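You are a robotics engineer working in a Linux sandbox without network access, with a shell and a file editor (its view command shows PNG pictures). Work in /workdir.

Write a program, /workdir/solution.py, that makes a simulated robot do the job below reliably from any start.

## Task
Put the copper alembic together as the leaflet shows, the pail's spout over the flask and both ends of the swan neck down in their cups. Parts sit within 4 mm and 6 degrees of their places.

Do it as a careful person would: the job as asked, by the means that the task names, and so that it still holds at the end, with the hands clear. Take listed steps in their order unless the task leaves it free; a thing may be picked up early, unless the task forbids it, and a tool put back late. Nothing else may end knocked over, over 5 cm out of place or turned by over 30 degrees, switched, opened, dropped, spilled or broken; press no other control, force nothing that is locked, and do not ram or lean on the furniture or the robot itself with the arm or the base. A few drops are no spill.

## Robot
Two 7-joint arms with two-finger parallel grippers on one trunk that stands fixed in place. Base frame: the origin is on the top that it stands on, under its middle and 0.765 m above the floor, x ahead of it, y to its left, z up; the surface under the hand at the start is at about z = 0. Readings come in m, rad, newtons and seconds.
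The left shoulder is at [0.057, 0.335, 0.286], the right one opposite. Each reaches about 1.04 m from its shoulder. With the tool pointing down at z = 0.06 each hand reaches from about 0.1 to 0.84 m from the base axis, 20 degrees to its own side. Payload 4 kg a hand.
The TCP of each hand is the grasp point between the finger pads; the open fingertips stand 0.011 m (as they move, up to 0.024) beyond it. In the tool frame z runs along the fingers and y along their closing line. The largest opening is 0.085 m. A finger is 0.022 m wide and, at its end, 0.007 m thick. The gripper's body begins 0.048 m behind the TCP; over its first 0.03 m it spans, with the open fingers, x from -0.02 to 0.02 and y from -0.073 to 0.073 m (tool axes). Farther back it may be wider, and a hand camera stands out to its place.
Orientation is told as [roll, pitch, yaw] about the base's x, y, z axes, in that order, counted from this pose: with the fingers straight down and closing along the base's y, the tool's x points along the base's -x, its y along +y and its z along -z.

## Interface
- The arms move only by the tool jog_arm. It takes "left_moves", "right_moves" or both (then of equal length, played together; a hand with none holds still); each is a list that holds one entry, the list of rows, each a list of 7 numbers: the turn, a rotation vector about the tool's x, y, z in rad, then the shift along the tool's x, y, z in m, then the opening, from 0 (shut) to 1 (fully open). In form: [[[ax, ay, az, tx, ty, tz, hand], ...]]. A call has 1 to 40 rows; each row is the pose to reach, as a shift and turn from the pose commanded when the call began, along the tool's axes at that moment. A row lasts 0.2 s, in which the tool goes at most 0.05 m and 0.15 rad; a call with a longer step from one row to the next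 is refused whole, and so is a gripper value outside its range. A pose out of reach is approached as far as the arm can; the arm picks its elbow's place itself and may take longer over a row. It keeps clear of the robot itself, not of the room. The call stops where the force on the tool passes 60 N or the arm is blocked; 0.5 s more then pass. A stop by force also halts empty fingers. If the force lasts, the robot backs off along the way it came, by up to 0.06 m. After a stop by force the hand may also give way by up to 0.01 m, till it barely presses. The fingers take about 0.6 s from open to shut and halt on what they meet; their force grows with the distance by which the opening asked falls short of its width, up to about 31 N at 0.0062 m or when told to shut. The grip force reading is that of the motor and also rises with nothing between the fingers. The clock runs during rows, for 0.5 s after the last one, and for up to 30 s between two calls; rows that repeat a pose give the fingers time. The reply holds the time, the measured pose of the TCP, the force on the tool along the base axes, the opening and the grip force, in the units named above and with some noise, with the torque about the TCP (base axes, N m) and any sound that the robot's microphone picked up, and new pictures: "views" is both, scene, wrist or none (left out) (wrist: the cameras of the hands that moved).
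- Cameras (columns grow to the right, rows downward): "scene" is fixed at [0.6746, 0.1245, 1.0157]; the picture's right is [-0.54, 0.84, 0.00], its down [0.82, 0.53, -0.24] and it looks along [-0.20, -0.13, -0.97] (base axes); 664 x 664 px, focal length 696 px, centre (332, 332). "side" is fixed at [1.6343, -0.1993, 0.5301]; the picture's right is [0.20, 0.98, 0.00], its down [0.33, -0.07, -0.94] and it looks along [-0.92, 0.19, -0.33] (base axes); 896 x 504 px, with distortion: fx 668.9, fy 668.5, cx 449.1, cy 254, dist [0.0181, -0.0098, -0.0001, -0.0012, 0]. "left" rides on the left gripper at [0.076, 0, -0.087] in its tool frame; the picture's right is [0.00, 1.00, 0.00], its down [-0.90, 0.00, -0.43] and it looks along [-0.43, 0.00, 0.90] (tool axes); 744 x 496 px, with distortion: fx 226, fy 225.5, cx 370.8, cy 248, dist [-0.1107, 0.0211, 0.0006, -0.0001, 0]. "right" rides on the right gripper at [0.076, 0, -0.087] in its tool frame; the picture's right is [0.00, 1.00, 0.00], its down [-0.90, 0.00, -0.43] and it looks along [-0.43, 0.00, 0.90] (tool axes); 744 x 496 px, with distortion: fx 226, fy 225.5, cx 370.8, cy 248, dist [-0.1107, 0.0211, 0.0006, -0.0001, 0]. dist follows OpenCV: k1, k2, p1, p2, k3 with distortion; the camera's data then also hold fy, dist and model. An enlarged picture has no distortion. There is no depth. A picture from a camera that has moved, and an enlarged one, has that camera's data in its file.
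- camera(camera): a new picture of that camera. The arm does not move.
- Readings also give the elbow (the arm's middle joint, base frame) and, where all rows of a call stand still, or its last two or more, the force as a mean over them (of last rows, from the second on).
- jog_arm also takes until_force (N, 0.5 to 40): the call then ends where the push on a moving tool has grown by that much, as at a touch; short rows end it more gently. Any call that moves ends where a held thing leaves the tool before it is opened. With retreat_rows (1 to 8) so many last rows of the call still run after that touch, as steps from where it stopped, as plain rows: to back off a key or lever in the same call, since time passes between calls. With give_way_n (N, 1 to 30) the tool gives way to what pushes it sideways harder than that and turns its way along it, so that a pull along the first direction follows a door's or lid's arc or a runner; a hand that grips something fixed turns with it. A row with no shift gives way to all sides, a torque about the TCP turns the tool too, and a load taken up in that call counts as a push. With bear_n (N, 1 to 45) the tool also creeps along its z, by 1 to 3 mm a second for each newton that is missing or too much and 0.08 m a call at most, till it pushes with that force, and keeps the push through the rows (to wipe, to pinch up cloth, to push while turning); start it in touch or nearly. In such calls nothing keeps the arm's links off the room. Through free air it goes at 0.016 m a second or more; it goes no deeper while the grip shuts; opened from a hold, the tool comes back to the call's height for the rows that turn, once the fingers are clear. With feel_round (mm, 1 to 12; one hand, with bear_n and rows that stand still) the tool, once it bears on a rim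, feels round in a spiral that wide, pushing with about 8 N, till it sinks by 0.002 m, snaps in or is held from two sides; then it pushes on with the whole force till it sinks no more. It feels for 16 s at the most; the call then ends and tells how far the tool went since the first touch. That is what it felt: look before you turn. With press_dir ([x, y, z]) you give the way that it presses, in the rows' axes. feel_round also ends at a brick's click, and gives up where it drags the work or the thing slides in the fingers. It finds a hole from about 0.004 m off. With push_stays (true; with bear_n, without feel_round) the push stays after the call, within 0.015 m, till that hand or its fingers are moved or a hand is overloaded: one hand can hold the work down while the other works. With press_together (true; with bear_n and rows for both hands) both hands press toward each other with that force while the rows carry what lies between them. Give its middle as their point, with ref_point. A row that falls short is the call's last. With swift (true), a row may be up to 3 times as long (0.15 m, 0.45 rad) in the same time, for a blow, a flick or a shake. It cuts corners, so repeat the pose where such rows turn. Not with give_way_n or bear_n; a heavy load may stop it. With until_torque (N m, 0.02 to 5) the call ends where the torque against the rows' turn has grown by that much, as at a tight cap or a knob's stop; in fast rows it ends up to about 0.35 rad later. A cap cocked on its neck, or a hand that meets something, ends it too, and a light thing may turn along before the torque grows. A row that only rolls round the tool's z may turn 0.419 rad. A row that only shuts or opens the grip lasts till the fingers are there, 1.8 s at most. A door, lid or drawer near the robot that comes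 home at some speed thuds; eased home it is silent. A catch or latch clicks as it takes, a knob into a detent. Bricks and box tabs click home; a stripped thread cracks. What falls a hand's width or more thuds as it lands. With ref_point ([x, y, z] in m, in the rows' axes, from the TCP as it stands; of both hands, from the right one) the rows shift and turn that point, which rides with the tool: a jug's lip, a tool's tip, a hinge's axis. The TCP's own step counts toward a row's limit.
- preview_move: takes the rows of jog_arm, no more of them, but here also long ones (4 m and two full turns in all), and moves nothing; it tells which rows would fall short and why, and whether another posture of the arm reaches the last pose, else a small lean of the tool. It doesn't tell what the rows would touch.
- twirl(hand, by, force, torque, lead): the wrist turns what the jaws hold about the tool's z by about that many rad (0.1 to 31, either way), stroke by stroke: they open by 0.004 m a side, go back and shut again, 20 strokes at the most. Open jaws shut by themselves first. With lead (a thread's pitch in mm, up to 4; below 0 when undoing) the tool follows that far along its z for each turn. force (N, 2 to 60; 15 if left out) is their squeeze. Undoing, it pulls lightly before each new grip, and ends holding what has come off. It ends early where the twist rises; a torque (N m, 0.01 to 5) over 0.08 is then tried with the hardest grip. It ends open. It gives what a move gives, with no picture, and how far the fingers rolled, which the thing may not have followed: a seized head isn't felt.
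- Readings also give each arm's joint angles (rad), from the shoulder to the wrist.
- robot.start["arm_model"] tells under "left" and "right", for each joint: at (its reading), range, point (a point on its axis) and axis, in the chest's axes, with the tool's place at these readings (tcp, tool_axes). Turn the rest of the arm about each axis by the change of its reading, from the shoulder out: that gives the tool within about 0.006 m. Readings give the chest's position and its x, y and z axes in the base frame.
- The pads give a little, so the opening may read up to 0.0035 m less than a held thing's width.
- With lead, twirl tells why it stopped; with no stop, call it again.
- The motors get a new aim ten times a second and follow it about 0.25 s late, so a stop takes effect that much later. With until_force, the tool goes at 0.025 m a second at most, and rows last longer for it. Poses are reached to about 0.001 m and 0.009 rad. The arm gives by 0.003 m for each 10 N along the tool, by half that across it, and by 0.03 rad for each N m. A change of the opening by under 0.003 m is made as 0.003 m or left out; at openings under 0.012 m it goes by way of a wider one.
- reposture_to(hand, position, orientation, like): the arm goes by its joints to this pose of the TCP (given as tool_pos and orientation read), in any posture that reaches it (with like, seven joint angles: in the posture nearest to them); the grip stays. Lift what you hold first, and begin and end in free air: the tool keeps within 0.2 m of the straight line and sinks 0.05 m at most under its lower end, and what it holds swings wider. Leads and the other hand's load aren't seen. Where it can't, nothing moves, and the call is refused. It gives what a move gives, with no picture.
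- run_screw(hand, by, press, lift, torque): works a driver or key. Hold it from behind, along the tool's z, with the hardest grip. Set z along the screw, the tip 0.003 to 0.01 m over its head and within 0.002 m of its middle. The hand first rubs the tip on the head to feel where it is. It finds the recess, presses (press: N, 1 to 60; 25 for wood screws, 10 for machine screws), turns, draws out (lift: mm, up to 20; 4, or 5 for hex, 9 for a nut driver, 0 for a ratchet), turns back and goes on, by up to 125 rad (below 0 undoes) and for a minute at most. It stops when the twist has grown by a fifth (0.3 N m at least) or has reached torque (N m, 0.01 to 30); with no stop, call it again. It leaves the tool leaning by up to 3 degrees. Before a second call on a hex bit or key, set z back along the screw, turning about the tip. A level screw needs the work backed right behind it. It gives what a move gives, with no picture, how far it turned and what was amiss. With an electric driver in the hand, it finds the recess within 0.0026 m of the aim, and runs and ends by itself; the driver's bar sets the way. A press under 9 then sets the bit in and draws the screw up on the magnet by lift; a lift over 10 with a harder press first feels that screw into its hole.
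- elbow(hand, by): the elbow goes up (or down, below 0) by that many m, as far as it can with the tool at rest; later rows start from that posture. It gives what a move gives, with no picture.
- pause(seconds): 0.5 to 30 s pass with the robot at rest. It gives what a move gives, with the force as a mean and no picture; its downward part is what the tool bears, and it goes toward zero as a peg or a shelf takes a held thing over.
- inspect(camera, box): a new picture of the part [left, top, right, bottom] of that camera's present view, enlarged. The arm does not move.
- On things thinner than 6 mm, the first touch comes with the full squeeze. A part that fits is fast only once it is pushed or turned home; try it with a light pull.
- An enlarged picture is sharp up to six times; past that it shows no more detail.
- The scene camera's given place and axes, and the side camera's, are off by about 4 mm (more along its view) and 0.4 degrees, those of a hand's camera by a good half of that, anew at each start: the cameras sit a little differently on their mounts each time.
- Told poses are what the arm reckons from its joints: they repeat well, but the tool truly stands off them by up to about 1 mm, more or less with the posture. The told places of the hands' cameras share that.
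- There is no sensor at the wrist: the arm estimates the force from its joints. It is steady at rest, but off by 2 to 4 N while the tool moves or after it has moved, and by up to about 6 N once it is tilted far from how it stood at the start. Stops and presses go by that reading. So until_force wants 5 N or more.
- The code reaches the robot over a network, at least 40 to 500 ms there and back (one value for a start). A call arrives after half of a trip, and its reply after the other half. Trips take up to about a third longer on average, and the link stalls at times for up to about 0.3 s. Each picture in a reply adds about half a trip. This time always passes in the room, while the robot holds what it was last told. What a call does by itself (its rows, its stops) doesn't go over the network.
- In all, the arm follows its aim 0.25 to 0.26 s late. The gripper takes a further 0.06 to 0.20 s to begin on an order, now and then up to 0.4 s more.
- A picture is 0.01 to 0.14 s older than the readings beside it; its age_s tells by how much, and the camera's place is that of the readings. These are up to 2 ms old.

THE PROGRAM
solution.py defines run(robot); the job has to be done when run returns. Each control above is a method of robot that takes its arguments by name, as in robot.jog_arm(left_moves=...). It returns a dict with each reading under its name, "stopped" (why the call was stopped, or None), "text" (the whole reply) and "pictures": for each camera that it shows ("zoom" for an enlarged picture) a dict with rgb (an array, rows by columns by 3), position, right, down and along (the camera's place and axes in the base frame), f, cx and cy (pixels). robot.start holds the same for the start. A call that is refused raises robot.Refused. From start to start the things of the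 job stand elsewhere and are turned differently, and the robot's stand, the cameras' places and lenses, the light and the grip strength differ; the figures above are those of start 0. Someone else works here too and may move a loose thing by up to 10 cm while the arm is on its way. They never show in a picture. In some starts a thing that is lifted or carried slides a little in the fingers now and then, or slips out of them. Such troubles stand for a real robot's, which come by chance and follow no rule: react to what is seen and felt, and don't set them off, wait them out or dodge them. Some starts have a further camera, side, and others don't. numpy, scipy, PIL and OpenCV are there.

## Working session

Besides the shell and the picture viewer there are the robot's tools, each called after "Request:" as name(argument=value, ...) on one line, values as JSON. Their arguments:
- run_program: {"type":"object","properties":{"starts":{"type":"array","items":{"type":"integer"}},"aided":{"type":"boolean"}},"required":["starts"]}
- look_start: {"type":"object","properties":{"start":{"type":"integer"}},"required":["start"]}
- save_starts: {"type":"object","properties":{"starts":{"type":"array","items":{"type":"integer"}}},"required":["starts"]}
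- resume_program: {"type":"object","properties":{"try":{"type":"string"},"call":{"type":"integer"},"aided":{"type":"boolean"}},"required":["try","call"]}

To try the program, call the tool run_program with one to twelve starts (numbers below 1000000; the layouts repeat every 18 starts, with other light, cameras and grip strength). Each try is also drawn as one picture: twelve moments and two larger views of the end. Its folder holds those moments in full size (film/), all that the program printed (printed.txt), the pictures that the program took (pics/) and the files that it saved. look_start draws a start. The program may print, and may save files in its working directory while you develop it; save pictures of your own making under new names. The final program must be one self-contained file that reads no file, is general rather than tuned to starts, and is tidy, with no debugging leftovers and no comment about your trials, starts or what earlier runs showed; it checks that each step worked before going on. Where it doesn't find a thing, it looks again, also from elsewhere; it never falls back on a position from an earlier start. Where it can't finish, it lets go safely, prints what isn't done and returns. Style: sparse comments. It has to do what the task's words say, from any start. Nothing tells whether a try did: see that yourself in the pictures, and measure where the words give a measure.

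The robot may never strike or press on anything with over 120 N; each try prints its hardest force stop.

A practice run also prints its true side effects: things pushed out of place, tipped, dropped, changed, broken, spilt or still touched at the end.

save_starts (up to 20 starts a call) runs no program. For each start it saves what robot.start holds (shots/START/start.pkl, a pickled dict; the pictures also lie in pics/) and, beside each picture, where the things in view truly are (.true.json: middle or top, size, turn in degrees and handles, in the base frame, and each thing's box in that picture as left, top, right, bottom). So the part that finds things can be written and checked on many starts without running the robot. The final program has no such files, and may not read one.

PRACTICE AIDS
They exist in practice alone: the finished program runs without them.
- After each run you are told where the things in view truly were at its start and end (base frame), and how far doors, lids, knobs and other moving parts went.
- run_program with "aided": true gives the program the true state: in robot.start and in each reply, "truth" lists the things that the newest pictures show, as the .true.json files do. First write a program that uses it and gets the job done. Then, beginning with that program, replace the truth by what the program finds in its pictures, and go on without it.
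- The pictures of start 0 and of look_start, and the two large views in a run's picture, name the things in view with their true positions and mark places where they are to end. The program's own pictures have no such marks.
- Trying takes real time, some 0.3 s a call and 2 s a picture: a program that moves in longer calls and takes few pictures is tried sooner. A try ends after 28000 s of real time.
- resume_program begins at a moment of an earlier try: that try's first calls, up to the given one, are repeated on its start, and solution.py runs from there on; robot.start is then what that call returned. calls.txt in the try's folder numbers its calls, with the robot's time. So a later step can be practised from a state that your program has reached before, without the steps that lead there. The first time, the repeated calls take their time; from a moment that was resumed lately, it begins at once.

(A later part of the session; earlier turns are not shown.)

View /workdir/start0/pics/000_side.png

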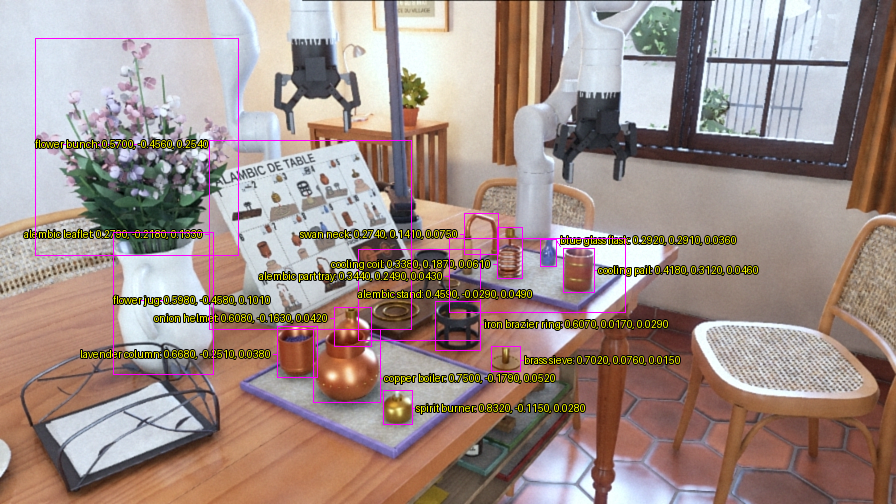

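```bash
cd /workdir; F='straighten\|look cpu\|examine stand\|SEARCH'; grep -v "$F" runs/029_start73/log.txt | grep -B28 -A22 "burner does not go in" | cut -c1-170 | sed -n '1,14p;30,52p'
```

```text
[190 519s] DETOUR
[190 519s] SHIFT boiler right [ 784. -214.   99.] w56 head 15->15 tilt 10->10 cost cpu 0.4 [544.  63.   0.] lean 0
[194 539s]   see take boiler : boiler e1.33 s1.00 shift [-0.1 -0.2  0. ] vs truth [-0.1  0.5 -0. ] yaw -134
[196 544s]   guarded True err [-0.1 -0.   0. ] F [ 0.6  0.7 -0.3] lag [ 0.3  0.4 -0.1]
[197 544s]   see take boiler : boiler e1.37 s0.96 shift [-0.2 -0.1 -0. ] vs truth [-0.3  0.3 -0. ] yaw -134
[201 554s]   hand e1.48 s0.93 shift [-0.2 -0.   0. ] turn [-0.  -0.1 -0. ] w 56.3 
[203 559s]   guarded True err [0.6 0.7 3.5] F [-1.8  0.4  2.8] lag [ 0.5 -0.1 -0. ]
[214 581s] STUDY burner e1.40 at [ 812. -144.   27.] lean 1 guess off 0 | truth err [ 0.  1. -1.] tilt 0 cpu 11
[214 581s] PLAN burner right [ 809. -149.   39.] w40 head 60->49 tilt 20->20 cost cpu 0.3
[220 605s]   see take burner : burner e1.48 s1.00 shift [-0.4  0.1 -0. ] vs truth [-0.3  0.9 -0.8] yaw -133
[222 610s]   guarded True err [-0.4 -0.1 -0.3] F [ 0.7  0.7 -1. ] lag [0.6 0.1 0.2]
[223 610s]   see take burner : burner e1.43 s1.00 shift [-0.1 -0.2  0. ] vs truth [-0.4  0.7 -0.8] yaw -133
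[226 620s]   hand e1.20 s1.00 shift [ 3.6 -0.  -4.6] turn [ 0.2 -0.   0.1] w 39.7 SLID
[226 620s]   see put burner : stand e1.36 s1.00 shift [-0.3 -0.5 -0. ] vs truth [ 0.3  0.  -0. ] yaw -0
[253 665s]   guarded True err [ 0.8 -0.   3. ] F [0.6 0.2 2.2] lag [ 0.1 -0.1 -0.1]
[308 828s] STUDY burner e1.38 at [ 813. -144.   26.] lean 1 guess off 1 | truth err [ 1.  1. -2.] tilt 0 cpu 9
[308 828s] PLAN burner right [ 810. -149.   39.] w40 head 60->49 tilt 20->20 cost cpu 0.2
[314 850s]   see take burner : burner e1.48 s1.00 shift [-0.5  0.3  0. ] vs truth [-0.1  1.1 -1.3] yaw -133
[316 855s]   guarded True err [-0.3 -0.4 -0.1] F [-0.6  1.4 -0.7] lag [ 0.4 -0.1  0.1]
[317 855s]   see take burner : burner e1.31 s1.00 shift [ 0.3 -0.4  0. ] vs truth [ 0.1  0.7 -1.3] yaw -133
[320 864s]   hand e1.26 s1.00 shift [-0.1 -0.1  0.1] turn [-0.   0.9 -0. ] w 40.0 
[320 864s]   see put burner : stand e1.36 s1.00 shift [-0.3  0.5 -0. ] vs truth [ 0.5  0.2 -0. ] yaw -0
[322 867s]   hand e1.26 s1.00 shift [ 0.1 -0.  -0.2] turn [-0.  0. -0.] w 40.0 
[322 867s]   see put burner : stand e1.33 s1.00 shift [0.1 0.2 0. ] vs truth [ 0.6  0.4 -0. ] yaw -0
[325 871s]   hand e1.45 s1.00 shift [ 0.6 -0.  -1.2] turn [-0.1 -0.9 -0. ] w 40.0 
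[327 874s]   guarded True err [0.5 0.3 1.7] F [-0.9  1.6  1.6] lag [-0.9  0.2 -0.4]
[331 879s]   sits burner True e1.52 s1.00 off [0.7 0.2 0. ] lean 0.1 vs truth [0.4 0.7 0. ] yaw -133 [0.018, 0.057]
[333 883s]   see examine brazier : brazier e1.03 s1.00 shift [-0.9  0.5 -0. ] vs truth [ 0.3  0.5 -0. ] yaw -120
[333 883s] PLAN brazier right [784. -74.  62.] w76 head -0->5 tilt 20->20 cost cpu 0.2
[336 889s]   see take brazier : brazier e1.11 s1.00 shift [-0.2  0.4 -0. ] vs truth [ 0.1  0.8 -0. ] yaw -119
[338 894s]   guarded True err [-0.  -0.3 -0.6] F [ 0.8 -0.5  0.5] lag [ 0.4  0.  -0.5]
[339 894s]   see take brazier : brazier e1.05 s1.00 shift [-0.1 -0.4 -0. ] vs truth [ 0.   0.4 -0. ] yaw -120
[341 900s] DROP brazier row 13 of 28 tcp [ 614. -118.  126.]
[341 900s]    jog short right [159.    2.4] joints [0.46, 0.65, 0.04, 1.63, 0.19, 0.54, -0.52] goal [ 461. -158.  140.] rows 28
[341 900s] TROUBLE in put : the right arm did not arrive (emulated slip)
[351 922s]   sits burner True e1.51 s1.00 off [-0.4 -0.2  0.4] lean 0.0 vs truth [-0.6  0.3  0.4] yaw -133 [0.018, 0.057]
```

```bash
cd /workdir && ls && wc -l src/*.py && cat build.sh && cat src/00_head.py src/10_shapes.py src/20_parts.py
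```

```text
build.sh
dev
pics
runs
shots
solution.py
src
start0
view
   78 src/00_head.py
  146 src/10_shapes.py
  127 src/20_parts.py
  175 src/30_fit.py
  220 src/40_arm.py
   99 src/50_room.py
  170 src/60_find.py
  299 src/70_table.py
  421 src/80_job.py
 1735 total
#!/bin/bash
cd /workdir; cat src/*.py > solution.py; for f in "$@"; do cat dev/$f.py >> solution.py; done; python -c "import ast;ast.parse(open('/workdir/solution.py').read())"
"""Builds the table alembic from its ten parts, in the order of the leaflet.

The parts are found and measured by laying models of their outlines over the pictures.
Grips and ways are chosen with a model of the hand and of what stands around it.
"""
from dataclasses import dataclass, replace
from functools import cache, cached_property
from itertools import islice

import cv2
import numpy as np
from scipy import ndimage
from scipy.spatial.transform import Rotation

MM = 0.001
UP = np.array([0.0, 0.0, 1.0])


def unit(v):
    return v / np.maximum(np.linalg.norm(v, axis=-1, keepdims=True), 1e-12)


def wrap(angle):
    return (angle + np.pi) % (2 * np.pi) - np.pi


def turn(vector):
    return Rotation.from_rotvec(vector).as_matrix()


def turn_of(matrix):
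    return Rotation.from_matrix(matrix).as_rotvec()


def bearing(angle):
    return np.array([np.cos(angle), np.sin(angle), 0.0])


class Pose:
    def __init__(self, p=(0, 0, 0), R=None):
        self.p = np.array(p, float)
        self.R = np.eye(3) if R is None else R

    def __matmul__(self, other):
        return Pose(self.out(other.p), self.R @ other.R)

    def inv(self):
        return Pose(-self.p @ self.R, self.R.T)

    def out(self, points):
        return np.asarray(points) @ self.R.T + self.p

    def into(self, points):
        return (np.asarray(points) - self.p) @ self.R

    def moved(self, shift):
        return Pose(self.p + shift, self.R)

    def spun(self, angle):
        return Pose(self.p, self.R @ turn(angle * UP))

    def toward(self, other, share):
        return Pose(self.p + share * (other.p - self.p), turn(share * turn_of(other.R @ self.R.T)) @ self.R)

    @property
    def yaw(self):
        return np.arctan2(self.R[1, 0], self.R[0, 0])

    @property
    def lean(self):
        return np.arccos(np.clip(self.R[2, 2], -1, 1))


def apart(a, b):
    """The distance and the angle between two poses."""
    return np.array([np.linalg.norm(a.p - b.p), np.arccos(np.clip((np.sum(a.R * b.R) - 1) / 2, -1, 1))])


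# ---------------------------------------------------------------- shapes

class Turned:
    """A solid of revolution. Its profile (radius, height in mm) runs counter-clockwise."""
    CELL, MARGIN = 0.2 * MM, 4 * MM

    def __init__(self, profile, creases=(), at=0.0, clear=False):
        self.profile = np.array(profile, float) * MM
        self.at = np.array([at * MM, 0, 0])
        self.clear = clear
        self.crease = np.array([corner in creases for corner in profile])
        self.side = np.roll(self.profile, -1, 0) - self.profile
        self.normal = unit(self.side[:, ::-1] * [1, -1])
        self.corner = np.array([0, self.profile[:, 1].min() - self.MARGIN])
        cells = (self.profile - self.corner) / self.CELL
        size = (cells.max(0) + self.MARGIN / self.CELL).astype(int)
        mask = np.zeros(size[::-1], np.uint8)
        cv2.fillPoly(mask, [np.round(cells * 16).astype(np.int32)], 1, shift=4)
        self.deep = ndimage.distance_transform_edt(mask) * self.CELL > 0.5 * MM

    def edges(self, eye, spacing):
        eye = eye - self.at
        points, tangents = [np.zeros((0, 3))], [np.zeros((0, 3))]
        for k, (r, z) in enumerate(self.profile):
            if r > 0:
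                angle = np.linspace(0, 2 * np.pi, max(16, int(2 * np.pi * r / spacing)), False)
                radial = np.stack([np.cos(angle), np.sin(angle), 0 * angle], 1)
                facing = [n[0] * (radial @ eye - r) + n[1] * (eye[2] - z) > 0
                          for n in self.normal[[k - 1, k]]]
                keep = (facing[0] | facing[1]) if self.crease[k] else (facing[0] ^ facing[1])
                points.append((radial * r + z * UP)[keep])
                tangents.append(np.cross(UP, radial)[keep])
            n, length = self.normal[k], np.linalg.norm(self.side[k])
            if n[0] > 0.05 and length > spacing:
                cosine = (r - n[1] * (eye[2] - z) / n[0]) / max(np.hypot(*eye[:2]), 1e-6)
                if abs(cosine) < 1:
                    count = int(length / spacing)
                    line = self.profile[k] + np.outer((np.arange(count) + 0.5) / count, self.side[k])
                    for sign in (-1, 1):
                        frame = np.array([bearing(np.arctan2(eye[1], eye[0]) + sign * np.arccos(cosine)), UP])
                        points.append(line @ frame)
                        tangents.append(np.tile(self.side[k] / length @ frame, (count, 1)))
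        return np.vstack(points) + self.at, np.vstack(tangents)

    def hides(self, points, eye):
        if self.clear:
            return np.zeros(len(points), bool)
        start, way = points - self.at, unit(eye - points)
        low, high = self.profile.min(0), self.profile.max(0)
        middle, radius = UP * (low[1] + high[1]) / 2, np.hypot(high[0], (high[1] - low[1]) / 2)
        nearest = np.sum((middle - start) * way, 1)
        near = np.linalg.norm(start + nearest[:, None] * way - middle, axis=1) < radius
        steps = nearest[near, None] + np.arange(-radius, radius, 0.9 * MM)
        ray = start[near, None] + steps[..., None] * way[near, None]
        column = np.minimum(np.hypot(ray[..., 0], ray[..., 1]) / self.CELL, self.deep.shape[1] - 1)
        row = np.clip((ray[..., 2] - self.corner[1]) / self.CELL, 0, self.deep.shape[0] - 1)
        ahead = (steps > 0) & (steps < np.linalg.norm(eye - points[near], axis=1)[:, None])
        near[near] = (self.deep[np.rint(row).astype(int), np.rint(column).astype(int)] & ahead).any(1)
        return near

    def skin(self, spacing):
        rings = []
        for corner, side in zip(self.profile, self.side):
            for share in np.linspace(0, 1, int(np.linalg.norm(side) / spacing) + 1, False):
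                r, z = corner + share * side
                angle = np.linspace(0, 2 * np.pi, int(2 * np.pi * r / spacing) + 1, False)
                rings.append(np.stack([r * np.cos(angle), r * np.sin(angle), z + 0 * angle], 1))
        return np.vstack(rings) + self.at


class Tube:
    """A round tube along a path (x, y, z in mm)."""

    def __init__(self, path, radius):
        path = np.array(path, float) * MM
        run = np.r_[0, np.cumsum(np.linalg.norm(np.diff(path, axis=0), axis=1))]
        stations = np.arange(0, run[-1], MM)
        self.core = np.stack([np.interp(stations, run, path[:, k]) for k in range(3)], 1)
        self.tangent = unit(np.gradient(self.core, axis=0))
        self.radius = radius * MM

    def edges(self, eye, spacing):
        every = max(1, int(round(spacing / MM)))
        core, tangent = self.core[::every], self.tangent[::every]
        across = np.cross(tangent, unit(eye - core))
        keep = np.linalg.norm(across, axis=1) > 0.25
        core, tangent, across = core[keep], tangent[keep], unit(across[keep]) * self.radius
        return np.vstack([core + across, core - across]), np.vstack([tangent, tangent])

    def hides(self, points, eye):
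        way, core = unit(eye - points), self.core[::2]
        along = way @ core.T - np.sum(way * points, 1)[:, None]
        apart = np.sum(points ** 2, 1)[:, None] + np.sum(core ** 2, 1) - 2 * points @ core.T
        return ((apart - along ** 2 < (0.85 * self.radius) ** 2) & (along > self.radius)).any(1)

    def skin(self, spacing):
        every = max(1, int(spacing / MM))
        return (self.core[::every, None] + unit(np.indices((3, 3, 3)).reshape(3, -1).T - 1.0) * self.radius).reshape(-1, 3)


class Block:
    """A box, given by its middle and half sizes in mm."""

    def __init__(self, middle, half, turned=(0, 0, 0)):
        self.pose = Pose(np.array(middle) * MM, turn(turned))
        self.half = np.array(half) * MM

    def edges(self, eye, spacing):
        eye = self.pose.into(eye)
        points, tangents = [np.zeros((0, 3))], [np.zeros((0, 3))]
        for a, b, c in ((0, 1, 2), (1, 2, 0), (2, 0, 1)):
            line = np.arange(spacing / 2 - self.half[a], self.half[a], spacing)
            for sb, sc in ((1, 1), (1, -1), (-1, 1), (-1, -1)):
                if (sb * eye[b] > self.half[b]) != (sc * eye[c] > self.half[c]):
                    edge = np.zeros((len(line), 3))
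                    edge[:, a], edge[:, b], edge[:, c] = line, sb * self.half[b], sc * self.half[c]
                    points.append(edge)
                    tangents.append(np.tile(np.eye(3)[a], (len(line), 1)))
        return self.pose.out(np.vstack(points)), np.vstack(tangents) @ self.pose.R.T

    def hides(self, points, eye):
        start = self.pose.into(points)
        way = self.pose.into(eye) - start + 1e-12
        half = self.half - 0.4 * MM
        a, b = (-half - start) / way, (half - start) / way
        return np.maximum(np.minimum(a, b).max(1), 0) < np.minimum(np.maximum(a, b).min(1), 1)

    def contains(self, points):
        return (np.abs(self.pose.into(points)) < self.half).all(1)

    def skin(self, spacing):
        lines = [np.linspace(-h, h, int(2 * h / spacing) + 2) for h in self.half]
        grid = np.stack(np.meshgrid(*lines), -1).reshape(-1, 3)
        return self.pose.out(grid[(np.abs(grid) > self.half - 1e-9).any(1)])


def hidden(points, eye, things):
    """Which of the points the things, pairs of pieces and pose, hide from the eye."""
    result = np.zeros(len(points), bool)
    for pieces, pose in things:
        local, local_eye = pose.into(points), pose.into(eye)
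        for piece in pieces:
            result[~result] = piece.hides(local[~result], local_eye)
    return result


def cup(top):
    return [(10, top - 0.5), (9.6, top), (7.5, top), (5.3, top - 2.2), (5.3, top - 12), (0, top - 12)]


def ring(inner, outer, low, high, at=0.0):
    profile = [(inner, low), (outer, low), (outer, high), (inner + 1.1, high), (inner, high - 1.1)]
    return Turned(profile, profile[2:], at)


def ferrule(at, tip):
    profile = [(0, 0), (2.8, 0), (4.5, 3), (4.5, 10), (7.5, 10), (7.5, 19), (0, 19)]
    return Turned([(r, z + tip) for r, z in profile], [(7.5, 19 + tip)], at)


def post(at, top):
    return Turned([(0, -4), (10.3, -4), (10.3, top), (0, top)], [(10.3, top)], at)


def helix(radius, low, high, turns):
    angle = np.linspace(0, 2 * np.pi * turns, 200)
    return list(zip(radius * np.cos(angle), radius * np.sin(angle), np.linspace(low, high, 200)))


INNER_RING, OUTER_RING = ring(20.7, 23.9, 18, 21.6, -68), ring(38.7, 43, 18, 22, -68)
SMALL_RING = ring(18.6, 21.9, 18, 21.8, 102)
DISH = Turned([(0, 88), (34, 88), (34, 98), (30.6, 98), (29.5, 97), (29.5, 92), (0, 92)], [(34, 98), (30.6, 98)], 44)
SPOUT = Tube([(29, 0, 14), (52, 0, 12.4), (55.5, 0, 11.2), (58, 0, 8), (58, 0, 4)], 2.6)
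BARS = [Block((*(36 * bearing(a)[:2]), 26.5), (2, 4, 17.5), a * UP) for a in np.radians(range(0, 360, 60))]
HELIX = Tube(helix(23, 2.5, 57, 5), 2.5)
LEAD = Tube([(23, 0, 57), (17.6, 12.2, 60.3), (4.4, 6.4, 62.2), (0, 0, 67), (0, 0, 84)], 2.5)
TRAY = [Block((side * 117, 0, 6.3), (2.4, 149.4, 6.3)) for side in (1, -1)] + [
    Block((0, side * 147, 6.3), (119.4, 2.4, 6.3)) for side in (1, -1)] + [Block((0, 0, 4), (116, 146, 4))]

SHAPES = dict(
    stand=[INNER_RING, OUTER_RING, SMALL_RING, DISH, Block((0, 0, 9), (130, 60, 9))],
    burner=[Turned([(0, 0), (18.5, 0), (20, 2), (20, 20), (16, 25), (7, 27), (7, 32), (2.8, 32), (2.8, 39), (0, 39)],
                   [(7, 32), (2.8, 39)])],
    brazier=[Turned([(35, 0), (37, 0), (38, 1), (38, 9), (35, 9)]),
             Turned([(34, 44), (38, 44), (38, 58), (35.7, 58), (34, 56.4)]), *BARS],
    boiler=[Turned([(0, 0), (30.5, 0), (33.5, 3), (33.5, 8), (39, 8), (45, 20), (47.5, 33), (46.3, 46), (39, 60),
                    (28, 68), (28, 88), (26.8, 88), (25.5, 86), (25.5, 66), (20, 66), (20, 10), (0, 10)],
                   [(28, 88), (26.8, 88), (20, 66)])],
    sieve=[Turned([(0, 0), (23.5, 0), (24.1, 0.6), (24.1, 3), (6, 3), (6, 27.8), (4.8, 29), (0, 29)], [(4.8, 29)])],
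    column=[Turned([(0, 20), (21.5, 20), (21.5, 0), (23, 0), (25, 2), (25, 10), (29, 10), (29, 14), (28, 15), (28, 56),
                    (29, 60), (26.8, 60), (25.4, 57.5), (25.4, 44), (0, 44)], [(21.5, 0), (29, 60), (26.8, 60)])],
    helmet=[Turned([(0, 0), (23, 0), (25, 2), (25, 10), (28, 10), (28, 12.5), (26.5, 14), (29.5, 20), (30, 28),
                    (27, 38), (18.5, 46), (10.5, 51), (9, 55), (10, 55)] + cup(68), cup(68)[2:4])],
    flask=[Turned([(0, 0), (16, 0), (18, 2), (18, 28), (15, 37), (8, 44), (8, 54), (9.5, 56), (7, 56), (7, 50), (0, 50)],
                  [(9.5, 56), (7, 56)])],
    pail=[Turned([(0, 0), (27.5, 0), (29, 1.5), (29, 72), (30, 75), (27.4, 75), (26.4, 72), (26.4, 3), (0, 3)],
                 [(30, 75), (27.4, 75)]), SPOUT],
    coil=[Turned([(0, 84), (8, 84), (10, 87)] + cup(105), cup(105)[2:4]), HELIX, LEAD],
    neck=[ferrule(-56, 64), ferrule(56, 0),
          Tube([(x, 0, z) for x, z in [(-56, 83), (-56, 97), (-54.6, 101.8), (-52, 107.5), (-45, 113.3), (-33, 118.5),
                                       (-27, 119.5), (-21, 118.6), (38, 93.6), (42.5, 90.9), (46.5, 85.7), (54.9, 67),
                                       (56, 62), (56, 19)]], 5.15)],
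    rack=[post(-56, 74), post(56, 10)],
    tray=TRAY,
    second_tray=TRAY,
    leaflet=[Block((0, -19, 132.5), (211, 0.6, 152), (-0.511, 0, 0))])

# The logarithms of red to green, of blue to green and of green.
COPPER, BRASS, FELT = (0.52, -0.37, 4.7), (0.31, -0.62, 4.95), (0.08, -0.05, 5.25)
TINTS = dict(stand=(0.33, -0.21, 4.6), tray=FELT, second_tray=FELT, leaflet=(0.1, -0.06, 5.25), boiler=COPPER,
             pail=COPPER, column=(0.53, -0.12, 4.45), helmet=COPPER, brazier=(0.13, -0.04, 4.45), sieve=BRASS,
             burner=BRASS, flask=(0.08, 0.11, 5.0), coil=COPPER, neck=COPPER)


@dataclass
class Part:
    """How a part is held and where it belongs. Lengths are in mm, heights over its foot."""
    base: str             # what it rests on
    seat: tuple           # its place in the frame of that
    socket: list          # the pieces of the base that receive it
    depth: float          # how far it sinks in
    width: float          # across the grip
    grip: float           # height of the middle of the grip
    floor: float          # the fingers stay above this
    holds: list           # where it can be taken when it has fallen over: width, distance from its middle, height
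    mark: list = None     # the pieces that show how it is turned
    ways: int = 24        # in how many ways round it can be seated


PARTS = dict(
    burner=Part("stand", (-68, 0, 18), [INNER_RING, OUTER_RING], 4, 40, 16, 8, [(40, 0, 12)]),
    brazier=Part("stand", (-68, 0, 18), [OUTER_RING], 4, 76, 47, 30, [(76, 0, 51), (76, 0, 5)], BARS, 6),
    boiler=Part("brazier", (0, 0, 49), SHAPES["brazier"][:2], 9, 56, 78, 69, [(56, 0, 84)]),
    sieve=Part("boiler", (0, 0, 66), SHAPES["boiler"], 22, 12, 24, 8, [(12, 0, 20), (48, 0, 2)]),
    column=Part("boiler", (0, 0, 78), SHAPES["boiler"], 10, 57, 45, 20, [(57, 0, 36), (57, 0, 20)]),
    helmet=Part("column", (0, 0, 50), SHAPES["column"], 10, 20, 61, 52, [(20, 0, 67), (60, 0, 27), (50, 0, 2)]),
    flask=Part("stand", (102, 0, 18), [SMALL_RING], 4, 36, 21, 9, [(36, 0, 20), (36, 0, 8)]),
    pail=Part("stand", (44, 0, 92), [DISH], 6, 59, 61, 30, [(59, 0, 46), (58, 0, 20)], [SPOUT], 1),
    coil=Part("pail", (0, 0, 3), SHAPES["pail"][:1], 72, 20, 96, 80, [(20, 0, 98), (51, 0, 38)], [LEAD], 1),
    neck=Part("coil", (-56, 0, 95), SHAPES["coil"][:1], 10, 10, 106, 90, [(10, 56, 44), (10, -56, 93)], SHAPES["neck"], 1))
FALLEN = 0.6


@cache
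def skin(name, spacing):
    return np.vstack([piece.skin(spacing) for piece in SHAPES[name]])


def height_of(name):
    return skin(name, 8 * MM)[:, 2].max()


def middle_of(name):
    return height_of(name) / 2 * UP


def body_of(name):
    """The pieces of a thing that look the same however it is turned, or all of them."""
    return [piece for piece in SHAPES[name] if piece not in (SPOUT, LEAD, *BARS)]


def stances(name, R, angles):
    """Poses in which a thing rests on a level top over the origin: with that attitude, turned by each angle."""
    lowest = min((piece.skin(2 * MM) @ R[2]).min() for piece in body_of(name))
    first = Pose([*-(R @ middle_of(name))[:2], -lowest], R)
    return [Pose().spun(angle) @ first for angle in angles]


def size_of(name):
    """How far a thing reaches from its middle."""
    return np.linalg.norm(skin(name, 8 * MM) - middle_of(name), axis=1).max()
```

```bash
cd /workdir && cat src/30_fit.py src/40_arm.py
```

```text
# ---------------------------------------------------------------- measuring in pictures

def grain(colours, blur=1.0):
    """The edges in a picture, as the cosine and sine of twice the angle of their normals; weak ones count less."""
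    dx, dy = (cv2.Scharr(colours, -1, *order, scale=blur / 32) for order in ((1, 0), (0, 1)))
    xx, yy, xy = (np.einsum("ijk,ijk->ij", a, b) for a, b in ((dx, dx), (dy, dy), (dx, dy)))
    return np.dstack([xx - yy, 2 * xy]) / (xx + yy + 120)[..., None]


class View:
    """A picture with its camera, and the things that may stand in its way."""

    def __init__(self, picture, camera=None, screens=()):
        axes = np.stack([picture["right"], picture["down"], picture["along"]], 1)
        self.camera = camera or Pose(picture["position"], Rotation.from_matrix(axes).as_matrix())
        self.focal = np.array([picture["f"], picture.get("fy", picture["f"])])
        self.centre = np.array([picture["cx"], picture["cy"]]) - 0.5
        self.dist = picture.get("dist", np.zeros(5))
        self.rgb = picture["rgb"]
        self.size = np.array(self.rgb.shape[1::-1])
        self.screens = list(screens)
        self.blurred, self.grains = {}, {}

    def project(self, points):
        local = self.camera.into(points)
        flat = local[..., :2] / np.maximum(local[..., 2:], 1e-3)
        square = np.minimum(np.sum(flat ** 2, -1, keepdims=True), 9)
        return flat * (1 + self.dist[0] * square + self.dist[1] * square ** 2) * self.focal + self.centre

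    def shows(self, pixels, margin=2):
        return np.all((pixels > margin) & (pixels < self.size - 1 - margin), -1)

    def scale(self, point):
        """Pixels to the metre around a point."""
        return self.focal[0] / max(self.camera.into(point)[2], 0.02)

    def axes(self, point):
        """Two directions across the line of sight to a point, and that line, as columns."""
        return np.linalg.svd([point - self.camera.p])[2][::-1].T

    def softened(self, blur):
        blur = max(0.7, round(blur * 2) / 2)
        if blur not in self.blurred:
            self.blurred[blur] = cv2.GaussianBlur(np.sqrt(self.rgb.astype(np.float32) + 20) * 22, (0, 0), blur)
        return self.blurred[blur]

    def grain(self, blur):
        """Its edges, blurred by that many metres at a hand's length."""
        if blur not in self.grains:
            pixels = blur * self.focal[0] / 0.24
            self.grains[blur] = cv2.GaussianBlur(grain(self.softened(pixels / 2), pixels), (0, 0), 0.7 * pixels)
        return self.grains[blur]

    def sample(self, pixels, blur=0.7):
        return cv2.remap(self.softened(blur), np.float32(pixels), None, cv2.INTER_LINEAR, borderMode=cv2.BORDER_REPLICATE)


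def outline(view, pieces, pose, spacing, whole=None):
    """The visible edge points of a thing, in its own frame, and their normals in the picture."""
    eye = pose.into(view.camera.p)
    points, tangents = (np.vstack(x) for x in zip(*(piece.edges(eye, spacing) for piece in pieces)))
    total = len(points)
    keep = view.shows(view.project(pose.out(points)), 4)
    keep[keep] = ~hidden(pose.out(points[keep]), view.camera.p, [(whole or pieces, pose)])
    total -= np.sum(view.shows(view.project(pose.out(points)), 4) & ~keep)
    keep[keep] = ~hidden(pose.out(points[keep]), view.camera.p, view.screens)
    points, tangents = points[keep], tangents[keep]
    along = view.project(pose.out(points + tangents * 0.1 * MM)) - view.project(pose.out(points))
    return points, unit(along[:, ::-1] * [1, -1]), len(points) / max(total, 1)


def slopes(view, pixels, normals, reach, blur):
    """How sharply the colour changes along each normal, at whole pixels within the reach."""
    steps = np.arange(-reach - 1, reach + 2)
    colours = view.sample(pixels[:, None] + steps[:, None] * normals[:, None], blur)
    return np.linalg.norm(colours[:, 2:] - colours[:, :-2], axis=2) / 2


def agreement(view, pixels, normals, blur):
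    """From 1 where an edge runs along the outline to -1 where one crosses it."""
    across, along = (np.linalg.norm(view.sample(pixels + way, blur) - view.sample(pixels - way, blur), axis=2)
                     for way in (normals, normals[:, ::-1] * [1, -1]))
    return (across - along) / (across + along + 16 / blur)


@dataclass
class Fit:
    pose: Pose
    match: float = 0.0   # share of the visible outline that lies on an edge
    seen: float = 0.0    # share of the outline that is in view
    agreement: float = 0.0

    @property
    def evidence(self):
        return self.match + self.agreement


def slide(view, pieces, pose, reach, axes=None):
    """Tries the thing at shifts within the reach, level unless axes are given; gives the best."""
    points, normals, _ = outline(view, pieces, pose, 2 * MM)
    if len(points) < 12:
        return pose
    points = pose.out(points)
    axes = np.eye(3)[:2] if axes is None else np.array(axes)
    scale = view.scale(points.mean(0))
    step = max(reach / 14, 0.7 / scale, 0.3 * MM)
    line = np.arange(-np.ceil(reach / step), np.ceil(reach / step) + 1) * step
    shifts = np.stack(np.meshgrid(*[line] * len(axes)), -1).reshape(-1, len(axes))
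    shifts = shifts[np.linalg.norm(shifts, axis=1) <= reach + step / 2] @ axes
    score = agreement(view, view.project(points + shifts[:, None]), normals, max(0.7, 0.5 * step * scale))
    return pose.moved(shifts[np.argmax(score.mean(1))])


def swivel(views, marks, pieces, pose, angles):
    """Turns a standing thing by that one of the angles at which its marks lie best on the edges."""
    def merit(pose):
        total = 0.0
        for view in views:
            points, normals, _ = outline(view, marks, pose, 2 * MM, pieces)
            if len(points):
                blur = max(0.7, 0.8 * MM * view.scale(pose.p))
                total += np.sum(agreement(view, view.project(pose.out(points))[None], normals, blur) - 0.1)
        return total

    return max((pose.spun(angle) for angle in angles), key=merit)


def refine(views, pieces, pose, freedom, windows=(1.5, 1.0, 0.6, 0.45), pivot=(0, 0, 0), axes=np.eye(3)):
    """Pulls the outline onto the edges. Freedom: how far it may shift (m) and turn (rad), by axis."""
    origin, freedom = pose, np.maximum(freedom, 1e-6)
    offset = np.zeros(6)

    def placed(offset):
        R = turn(axes @ offset[3:]) @ origin.R
        return Pose(origin.out(pivot) + axes @ offset[:3] - R @ pivot, R)

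    for window in windows:
        rows, misses, weights, hits, seen, runs = [], [], [], [], [], []
        for view in views:
            scale = view.scale(pose.out(pivot))
            points, normals, share = outline(view, pieces, pose, max(MM, 3 / scale))
            seen.append(share)
            if len(points) < 12:
                continue
            pixels = view.project(pose.out(points))
            reach = int(max(2.0, window * MM * scale)) + 1
            slope = slopes(view, pixels, normals, reach, max(0.7, 0.12 * MM * scale))
            steps = np.arange(1 - reach, reach)
            peaks = (slope[:, 1:-1] >= slope[:, :-2]) & (slope[:, 1:-1] > slope[:, 2:])
            merit = peaks * np.sqrt(slope[:, 1:-1]) * np.exp(-(steps / reach) ** 2)
            best = merit.argmax(1)
            a, b, c = (slope[np.arange(len(best)), best + k] for k in range(3))
            miss = steps[best] + np.clip(0.5 * (a - c) / np.minimum(a - 2 * b + c, -1e-6), -0.5, 0.5)
            strength = (merit.max(1) > 0) * b ** 2 / (b ** 2 + 16)
            rates = [np.sum((view.project(placed(offset + d).out(points)) - pixels) * normals, 1) / 1e-5
                     for d in np.eye(6) * 1e-5]
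            tolerance = max(0.8, 0.3 * MM * scale)
            rows.append(np.stack(rates, 1) / tolerance)
            misses.append(miss / tolerance)
            weights.append(strength)
            hits.append((strength > 0.25) & (np.abs(miss) < tolerance))
            runs.append(agreement(view, pixels[None], normals, max(0.7, 0.2 * MM * scale))[0])
        if not rows:
            return Fit(pose)
        rows, misses, weights = np.vstack(rows), np.concatenate(misses), np.concatenate(weights)
        change = np.zeros(6)
        for softness in (3 * window, 2 * window, 1.5 * window, 1.5 * window):
            weight = 0.2 * weights / (1 + ((misses - rows @ change) / softness) ** 2) ** 2
            change = np.linalg.solve((rows.T * weight) @ rows + np.diag(freedom ** -2),
                                     (rows.T * weight) @ misses - offset / freedom ** 2)
        offset = offset + change
        pose = placed(offset)
    return Fit(pose, float(np.concatenate(hits).mean()), max(seen), float(np.concatenate(runs).mean()))


# ---------------------------------------------------------------- the arms

OPEN = 0.085
TOLD_ZERO = np.diag([-1.0, 1.0, -1.0])
FINGERS_DOWN = np.diag([1.0, -1.0, -1.0])
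UPPER_ARM, FOREARM, WRIST = 0.4208, 0.3143, 0.3097


class Trouble(Exception):
    """A step did not work out."""


class NoWay(Trouble):
    """An arm cannot get there, and has not moved."""


def attitude(heading, tilt=0.0):
    """Fingers down and the camera toward the heading; the tilt swings the fingertips that way."""
    return turn(heading * UP) @ turn([0, -tilt, 0]) @ FINGERS_DOWN


def fingertip(width):
    """How far the fingertips stand beyond the TCP at this opening."""
    return np.sqrt(0.0575 ** 2 - (width / 2 - 0.0057) ** 2) - 0.0328


def fingers(width):
    def link(side, start, end, broad, thick):
        (y, z), (dy, dz) = np.add(start, end) / 2, np.subtract(end, start)
        return Block((0, side * y, z), (broad, thick, np.hypot(dy, dz) / 2), (-side * np.arctan2(dy, dz), 0, 0))

    half, tip = width / 2 / MM, fingertip(width) / MM
    return [Block((0, 0, -87), (19, 37, 25))] + [link(side, *shape) for side in (1, -1) for shape in (
        ((half + 3.4, tip - 38), (half + 3.4, tip), 11, 3.4),
        ((half + 10, tip - 40), (half + 9, tip - 8), 7.5, 3),
        ((half + 2, tip - 45), (half + 26, tip - 51), 13.5, 6),
        ((13, -77), (half + 8, tip - 46), 19.5, 6),
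        ((58 + 0.12 * half, -68 - 0.53 * half), (half + 25, tip - 46), 13.5, 6.5))]


HAND_BODY = np.vstack([piece.skin(14 * MM) for piece in (
    Turned([(0, -200), (45, -200), (40, -150), (38, -100), (0, -100)]), Block((70, 0, -114), (33, 15, 21)),
    Block((-47, 0, -117), (13, 16, 22)), Block((55, 0, -185), (25, 45, 15)))])


@cache
def hand_points(width):
    pieces = fingers(width)
    return np.vstack([HAND_BODY] + [piece.skin(7 * MM if piece.half[1] < 4 * MM else 14 * MM) for piece in pieces])


def pad_edges(width):
    """The edges of the finger pads that the hand's own camera sees."""
    lines = np.array([[(11, 1.75, -36), (11, 1.75, -8)], [(11, 6.8, -36), (11, 6.8, -8)],
                      [(-11, 0.2, -36), (-11, 0.2, -8)], [(11, 2.3, -37.9), (11, 6.4, -37.9)],
                      [(-4, 0.25, 0), (4, 0.25, 0)], [(9, 1.7, -0.6), (9, 5.8, -0.6)]])
    lines = lines + np.array([0, width / 2, fingertip(width)]) / MM
    return [Tube(line * [1, side, 1], 0) for line in lines for side in (1, -1)]


class Arm:
    def __init__(self, robot, side):
        self.robot, self.side = robot, side
        self.sign = 1 if side == "left" else -1
        self.shoulder = np.array([0.06, 0.33 * self.sign, 0.286])
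        self.rest = Pose((0.27, 0.3 * self.sign, 0.38),
                         turn(-0.35 * self.sign * bearing(0.6 * self.sign)) @ attitude(0.6 * self.sign))
        self.partner = np.linspace(self.rest.out(-WRIST * UP), self.rest.p, 7) * [1, -1, 1]
        self.opening, self.halt = OPEN, ""
        self.read(robot.start)
        self.aim = self.pose
        self.whole = robot.start["pictures"][side]
        self.lens = self.pose.inv() @ View(self.whole).camera

    def read(self, reply):
        def told(name):
            return np.array(reply[f"{self.side}_{name}"])

        self.pose = Pose(told("tool_pos"), Rotation.from_euler("xyz", told("orientation")).as_matrix() @ TOLD_ZERO)
        self.width, self.force = float(told("gripper_width")), told("wrist_force")
        self.joints = told("joint angles")

    def posture(self, pose):
        """The joint angles with the elbow up and the middle line of the links; None if out of easy reach
        or too near the other arm at its rest."""
        wrist = pose.p - WRIST * pose.R[:, 2]
        x, y, z = wrist - self.shoulder
        span, out, azimuth = np.linalg.norm([x, y, z]), np.hypot(x, y), np.arctan2(y, x)
        if not (0.27 < span < 0.728 and out > 0.12 and x > -0.1 and wrist[2] < 0.77):
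            return None
        bend = np.arccos((span ** 2 - UPPER_ARM ** 2 - FOREARM ** 2) / (2 * UPPER_ARM * FOREARM))
        droop = np.arctan2(out, z) - np.arctan2(FOREARM * np.sin(bend), UPPER_ARM + FOREARM * np.cos(bend))
        along = bearing(azimuth) * np.sin(droop + bend) + UP * np.cos(droop + bend)
        across = bearing(azimuth + np.pi / 2)
        m = np.array([np.cross(across, along), across, along]) @ pose.R
        joints = np.array([-azimuth, droop, 0, bend, np.arctan2(m[1, 2], m[0, 2]), np.arccos(m[2, 2]),
                           np.arctan2(-m[2, 1], m[2, 0])]) * [self.sign, 1, 1, 1, self.sign, 1, self.sign]
        if not (0.25 < joints[5] < 1.95 and abs(joints[4]) < 2.0 and abs(joints[6]) < 2.7):
            return None
        line = np.vstack([np.linspace(wrist - FOREARM * along, wrist, 9), np.linspace(wrist, pose.p, 10)[1:]])
        return (joints, line[:12]) if np.linalg.norm(line[:, None] - self.partner, axis=2).min() > 0.21 else None

    def line(self, start, goal, shares):
        """Poses between two others; the hand turns the way round that its wrist allows."""
        ends = []
        for pose in (start, goal):
            swing = unit(np.cross(-UP, pose.R[:, 2])) * np.arccos(np.clip(-pose.R[2, 2], -1, 1))
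            outward = np.arctan2(*(pose.p - self.shoulder)[1::-1])
            heading = outward + wrap(Pose(R=turn(-swing) @ pose.R).yaw - outward)
            ends.append(np.r_[pose.p, turn(-heading * UP) @ swing, heading])
        return [Pose(x[:3], turn(x[6] * UP) @ turn(x[3:6]) @ FINGERS_DOWN)
                for x in ends[0] + np.outer(shares, ends[1] - ends[0])]

    def jog(self, poses, **stops):
        """Goes through the poses, one to a row. Tells whether it got to the end."""
        for first in range(0, len(poses), 40):
            start, chunk = self.aim, poses[first:first + 40]
            rows = [[float(x) for x in (*turn_of(step.R), *step.p, self.opening / OPEN)]
                    for step in (start.inv() @ pose for pose in chunk)]
            reply = self.robot.jog_arm(**{f"{self.side}_moves": [rows]}, views="none", **stops)
            self.read(reply)
            self.aim, way = chunk[-1], chunk[-1].p - start.p
            self.halt = reply["stopped"] or ("out of reach" if "out of reach" in reply["text"] else "")
            if "on the row's line" in self.halt:
                self.aim = start.toward(self.aim, (self.pose.p - start.p) @ way / (way @ way))
            elif self.halt:
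                self.aim = self.pose
            if self.halt or max(apart(self.pose, self.aim) / [8 * MM, 0.05]) > 1:
                return False
        return True

    def paced(self, poses, step):
        """Rows along a chain of poses, easing in and out."""
        times = np.cumsum([0] + [max(apart(a, b) / [step, 0.12]) + 1e-6 for a, b in zip(poses, poses[1:])])
        share = np.linspace(0, 1, int(1.5 * times[-1]) + 3)[1:]
        places = np.interp((3 - 2 * share) * share ** 2 * times[-1], times, np.arange(len(poses))) - 1e-9
        return [poses[int(at)].toward(poses[int(at) + 1], at % 1) for at in places]

    def go(self, *goals, step=0.03, **stops):
        """Straight to each goal in turn."""
        legs = zip((self.aim, *goals), goals)
        return self.jog([row for a, b in legs for row in self.paced(self.line(a, b, np.linspace(0, 1, 9)), step)], **stops)

    def follow(self, legs, step):
        """Goes up, across and down. The elbow drifts as the arm moves, so a long way is made in stages."""
        rise, across, descent = legs
        count = int(max(sum(map(apart, across, across[1:])) / [0.4, 1.3])) + 1
        cuts = np.linspace(0, len(across) - 1, count + 1).astype(int)
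        stages = [[across[first:last + 1]] for first, last in zip(cuts, cuts[1:])]
        stages[0].insert(0, rise)
        stages[-1].append(descent)
        for stage in stages:
            if not self.jog([row for leg in stage if max(apart(leg[0], leg[-1])) > 0.3 * MM for row in self.paced(leg, step)]):
                raise Trouble(f"the {self.side} arm did not arrive ({self.halt or 'it fell short'})")
            self.straighten()

    def grip(self, opening):
        self.opening = min(opening, OPEN)
        self.jog([self.aim] * 3)

    def withdraw(self, shift):
        """Eases the fingers off what they hold, draws back and opens."""
        if self.opening == 0:
            self.grip(self.width + 7 * MM)
        self.go(self.aim.moved(shift))
        self.grip(OPEN)

    def straighten(self, step=0.5):
        """Brings the elbow back up, where the plans expect it, in steps so small that the tool hardly strays.
        This also clears what error the relative moves have gathered."""
        posture, goal = self.posture(self.aim), self.aim
        if posture is None:
            return
        drift = np.abs(posture[0] - self.joints).max()
        for left in range(int(drift / step) + (drift > 0.35 or apart(self.pose, goal)[0] > 1.6 * MM), 0, -1):
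            try:
                self.read(self.robot.reposture_to(
                    hand=self.side, position=goal.p.tolist(), like=(self.joints + (posture[0] - self.joints) / left).tolist(),
                    orientation=Rotation.from_matrix(goal.R @ TOLD_ZERO).as_euler("xyz").tolist()))
            except self.robot.Refused:
                return

    def unwind(self):
        """From any start to the rest pose: up, in toward the shoulder, and the camera to the outside."""
        start = self.pose
        high = np.r_[start.p[:2], max(start.p[2], self.rest.p[2] - 0.02)]
        for goal in (high, self.rest.p):
            self.jog(self.paced([self.aim, Pose(goal, self.aim.R)], 0.03))
        twist = -self.sign * self.joints[6]
        self.jog([self.aim @ Pose(R=turn(twist * share * UP)) for share in np.linspace(0, 1, 16)[1:]])
        self.go(self.rest)
        self.straighten(np.inf)

    def overview(self):
        picture = self.robot.camera(camera=self.side)["pictures"][self.side]
        return View(picture, self.pose @ self.lens, [(fingers(self.width), self.pose)])

    def view(self, points, screens=()):
        """An enlarged picture from the hand's camera that takes in the points."""
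        camera = self.pose @ self.lens
        whole = View(self.whole, camera)
        pixels = np.clip(whole.project(points), 0, whole.size)
        middle = (pixels.min(0) + pixels.max(0)) / 2
        half = np.maximum(np.ptp(pixels, axis=0) / 2 + 8, whole.size / 12)
        box = np.clip([middle - half, middle + half], 0, whole.size).astype(int).ravel().tolist()
        picture = self.robot.inspect(camera=self.side, box=box)["pictures"]["zoom"]
        return View(picture, camera, [(fingers(self.width), self.pose), *screens])

    def calibrate(self):
        """Finds how the camera really sits on the hand, from where it sees the finger pads."""
        edges = pad_edges(self.width)
        view = self.view(self.pose.out(np.vstack([edge.core for edge in edges]) * [2, 1.2, 1]))
        view.screens, view.camera = [], self.lens
        pose = slide(view, edges, slide(view, edges, Pose(), 15 * MM, np.eye(3)), 3 * MM, np.eye(3))
        fit = refine([view], edges, pose, [3 * MM] * 3 + [0.004] * 3, (0.8, 0.6, 0.4))
        if fit.evidence > 1:
            self.lens = fit.pose.inv() @ self.lens
        return fit
```

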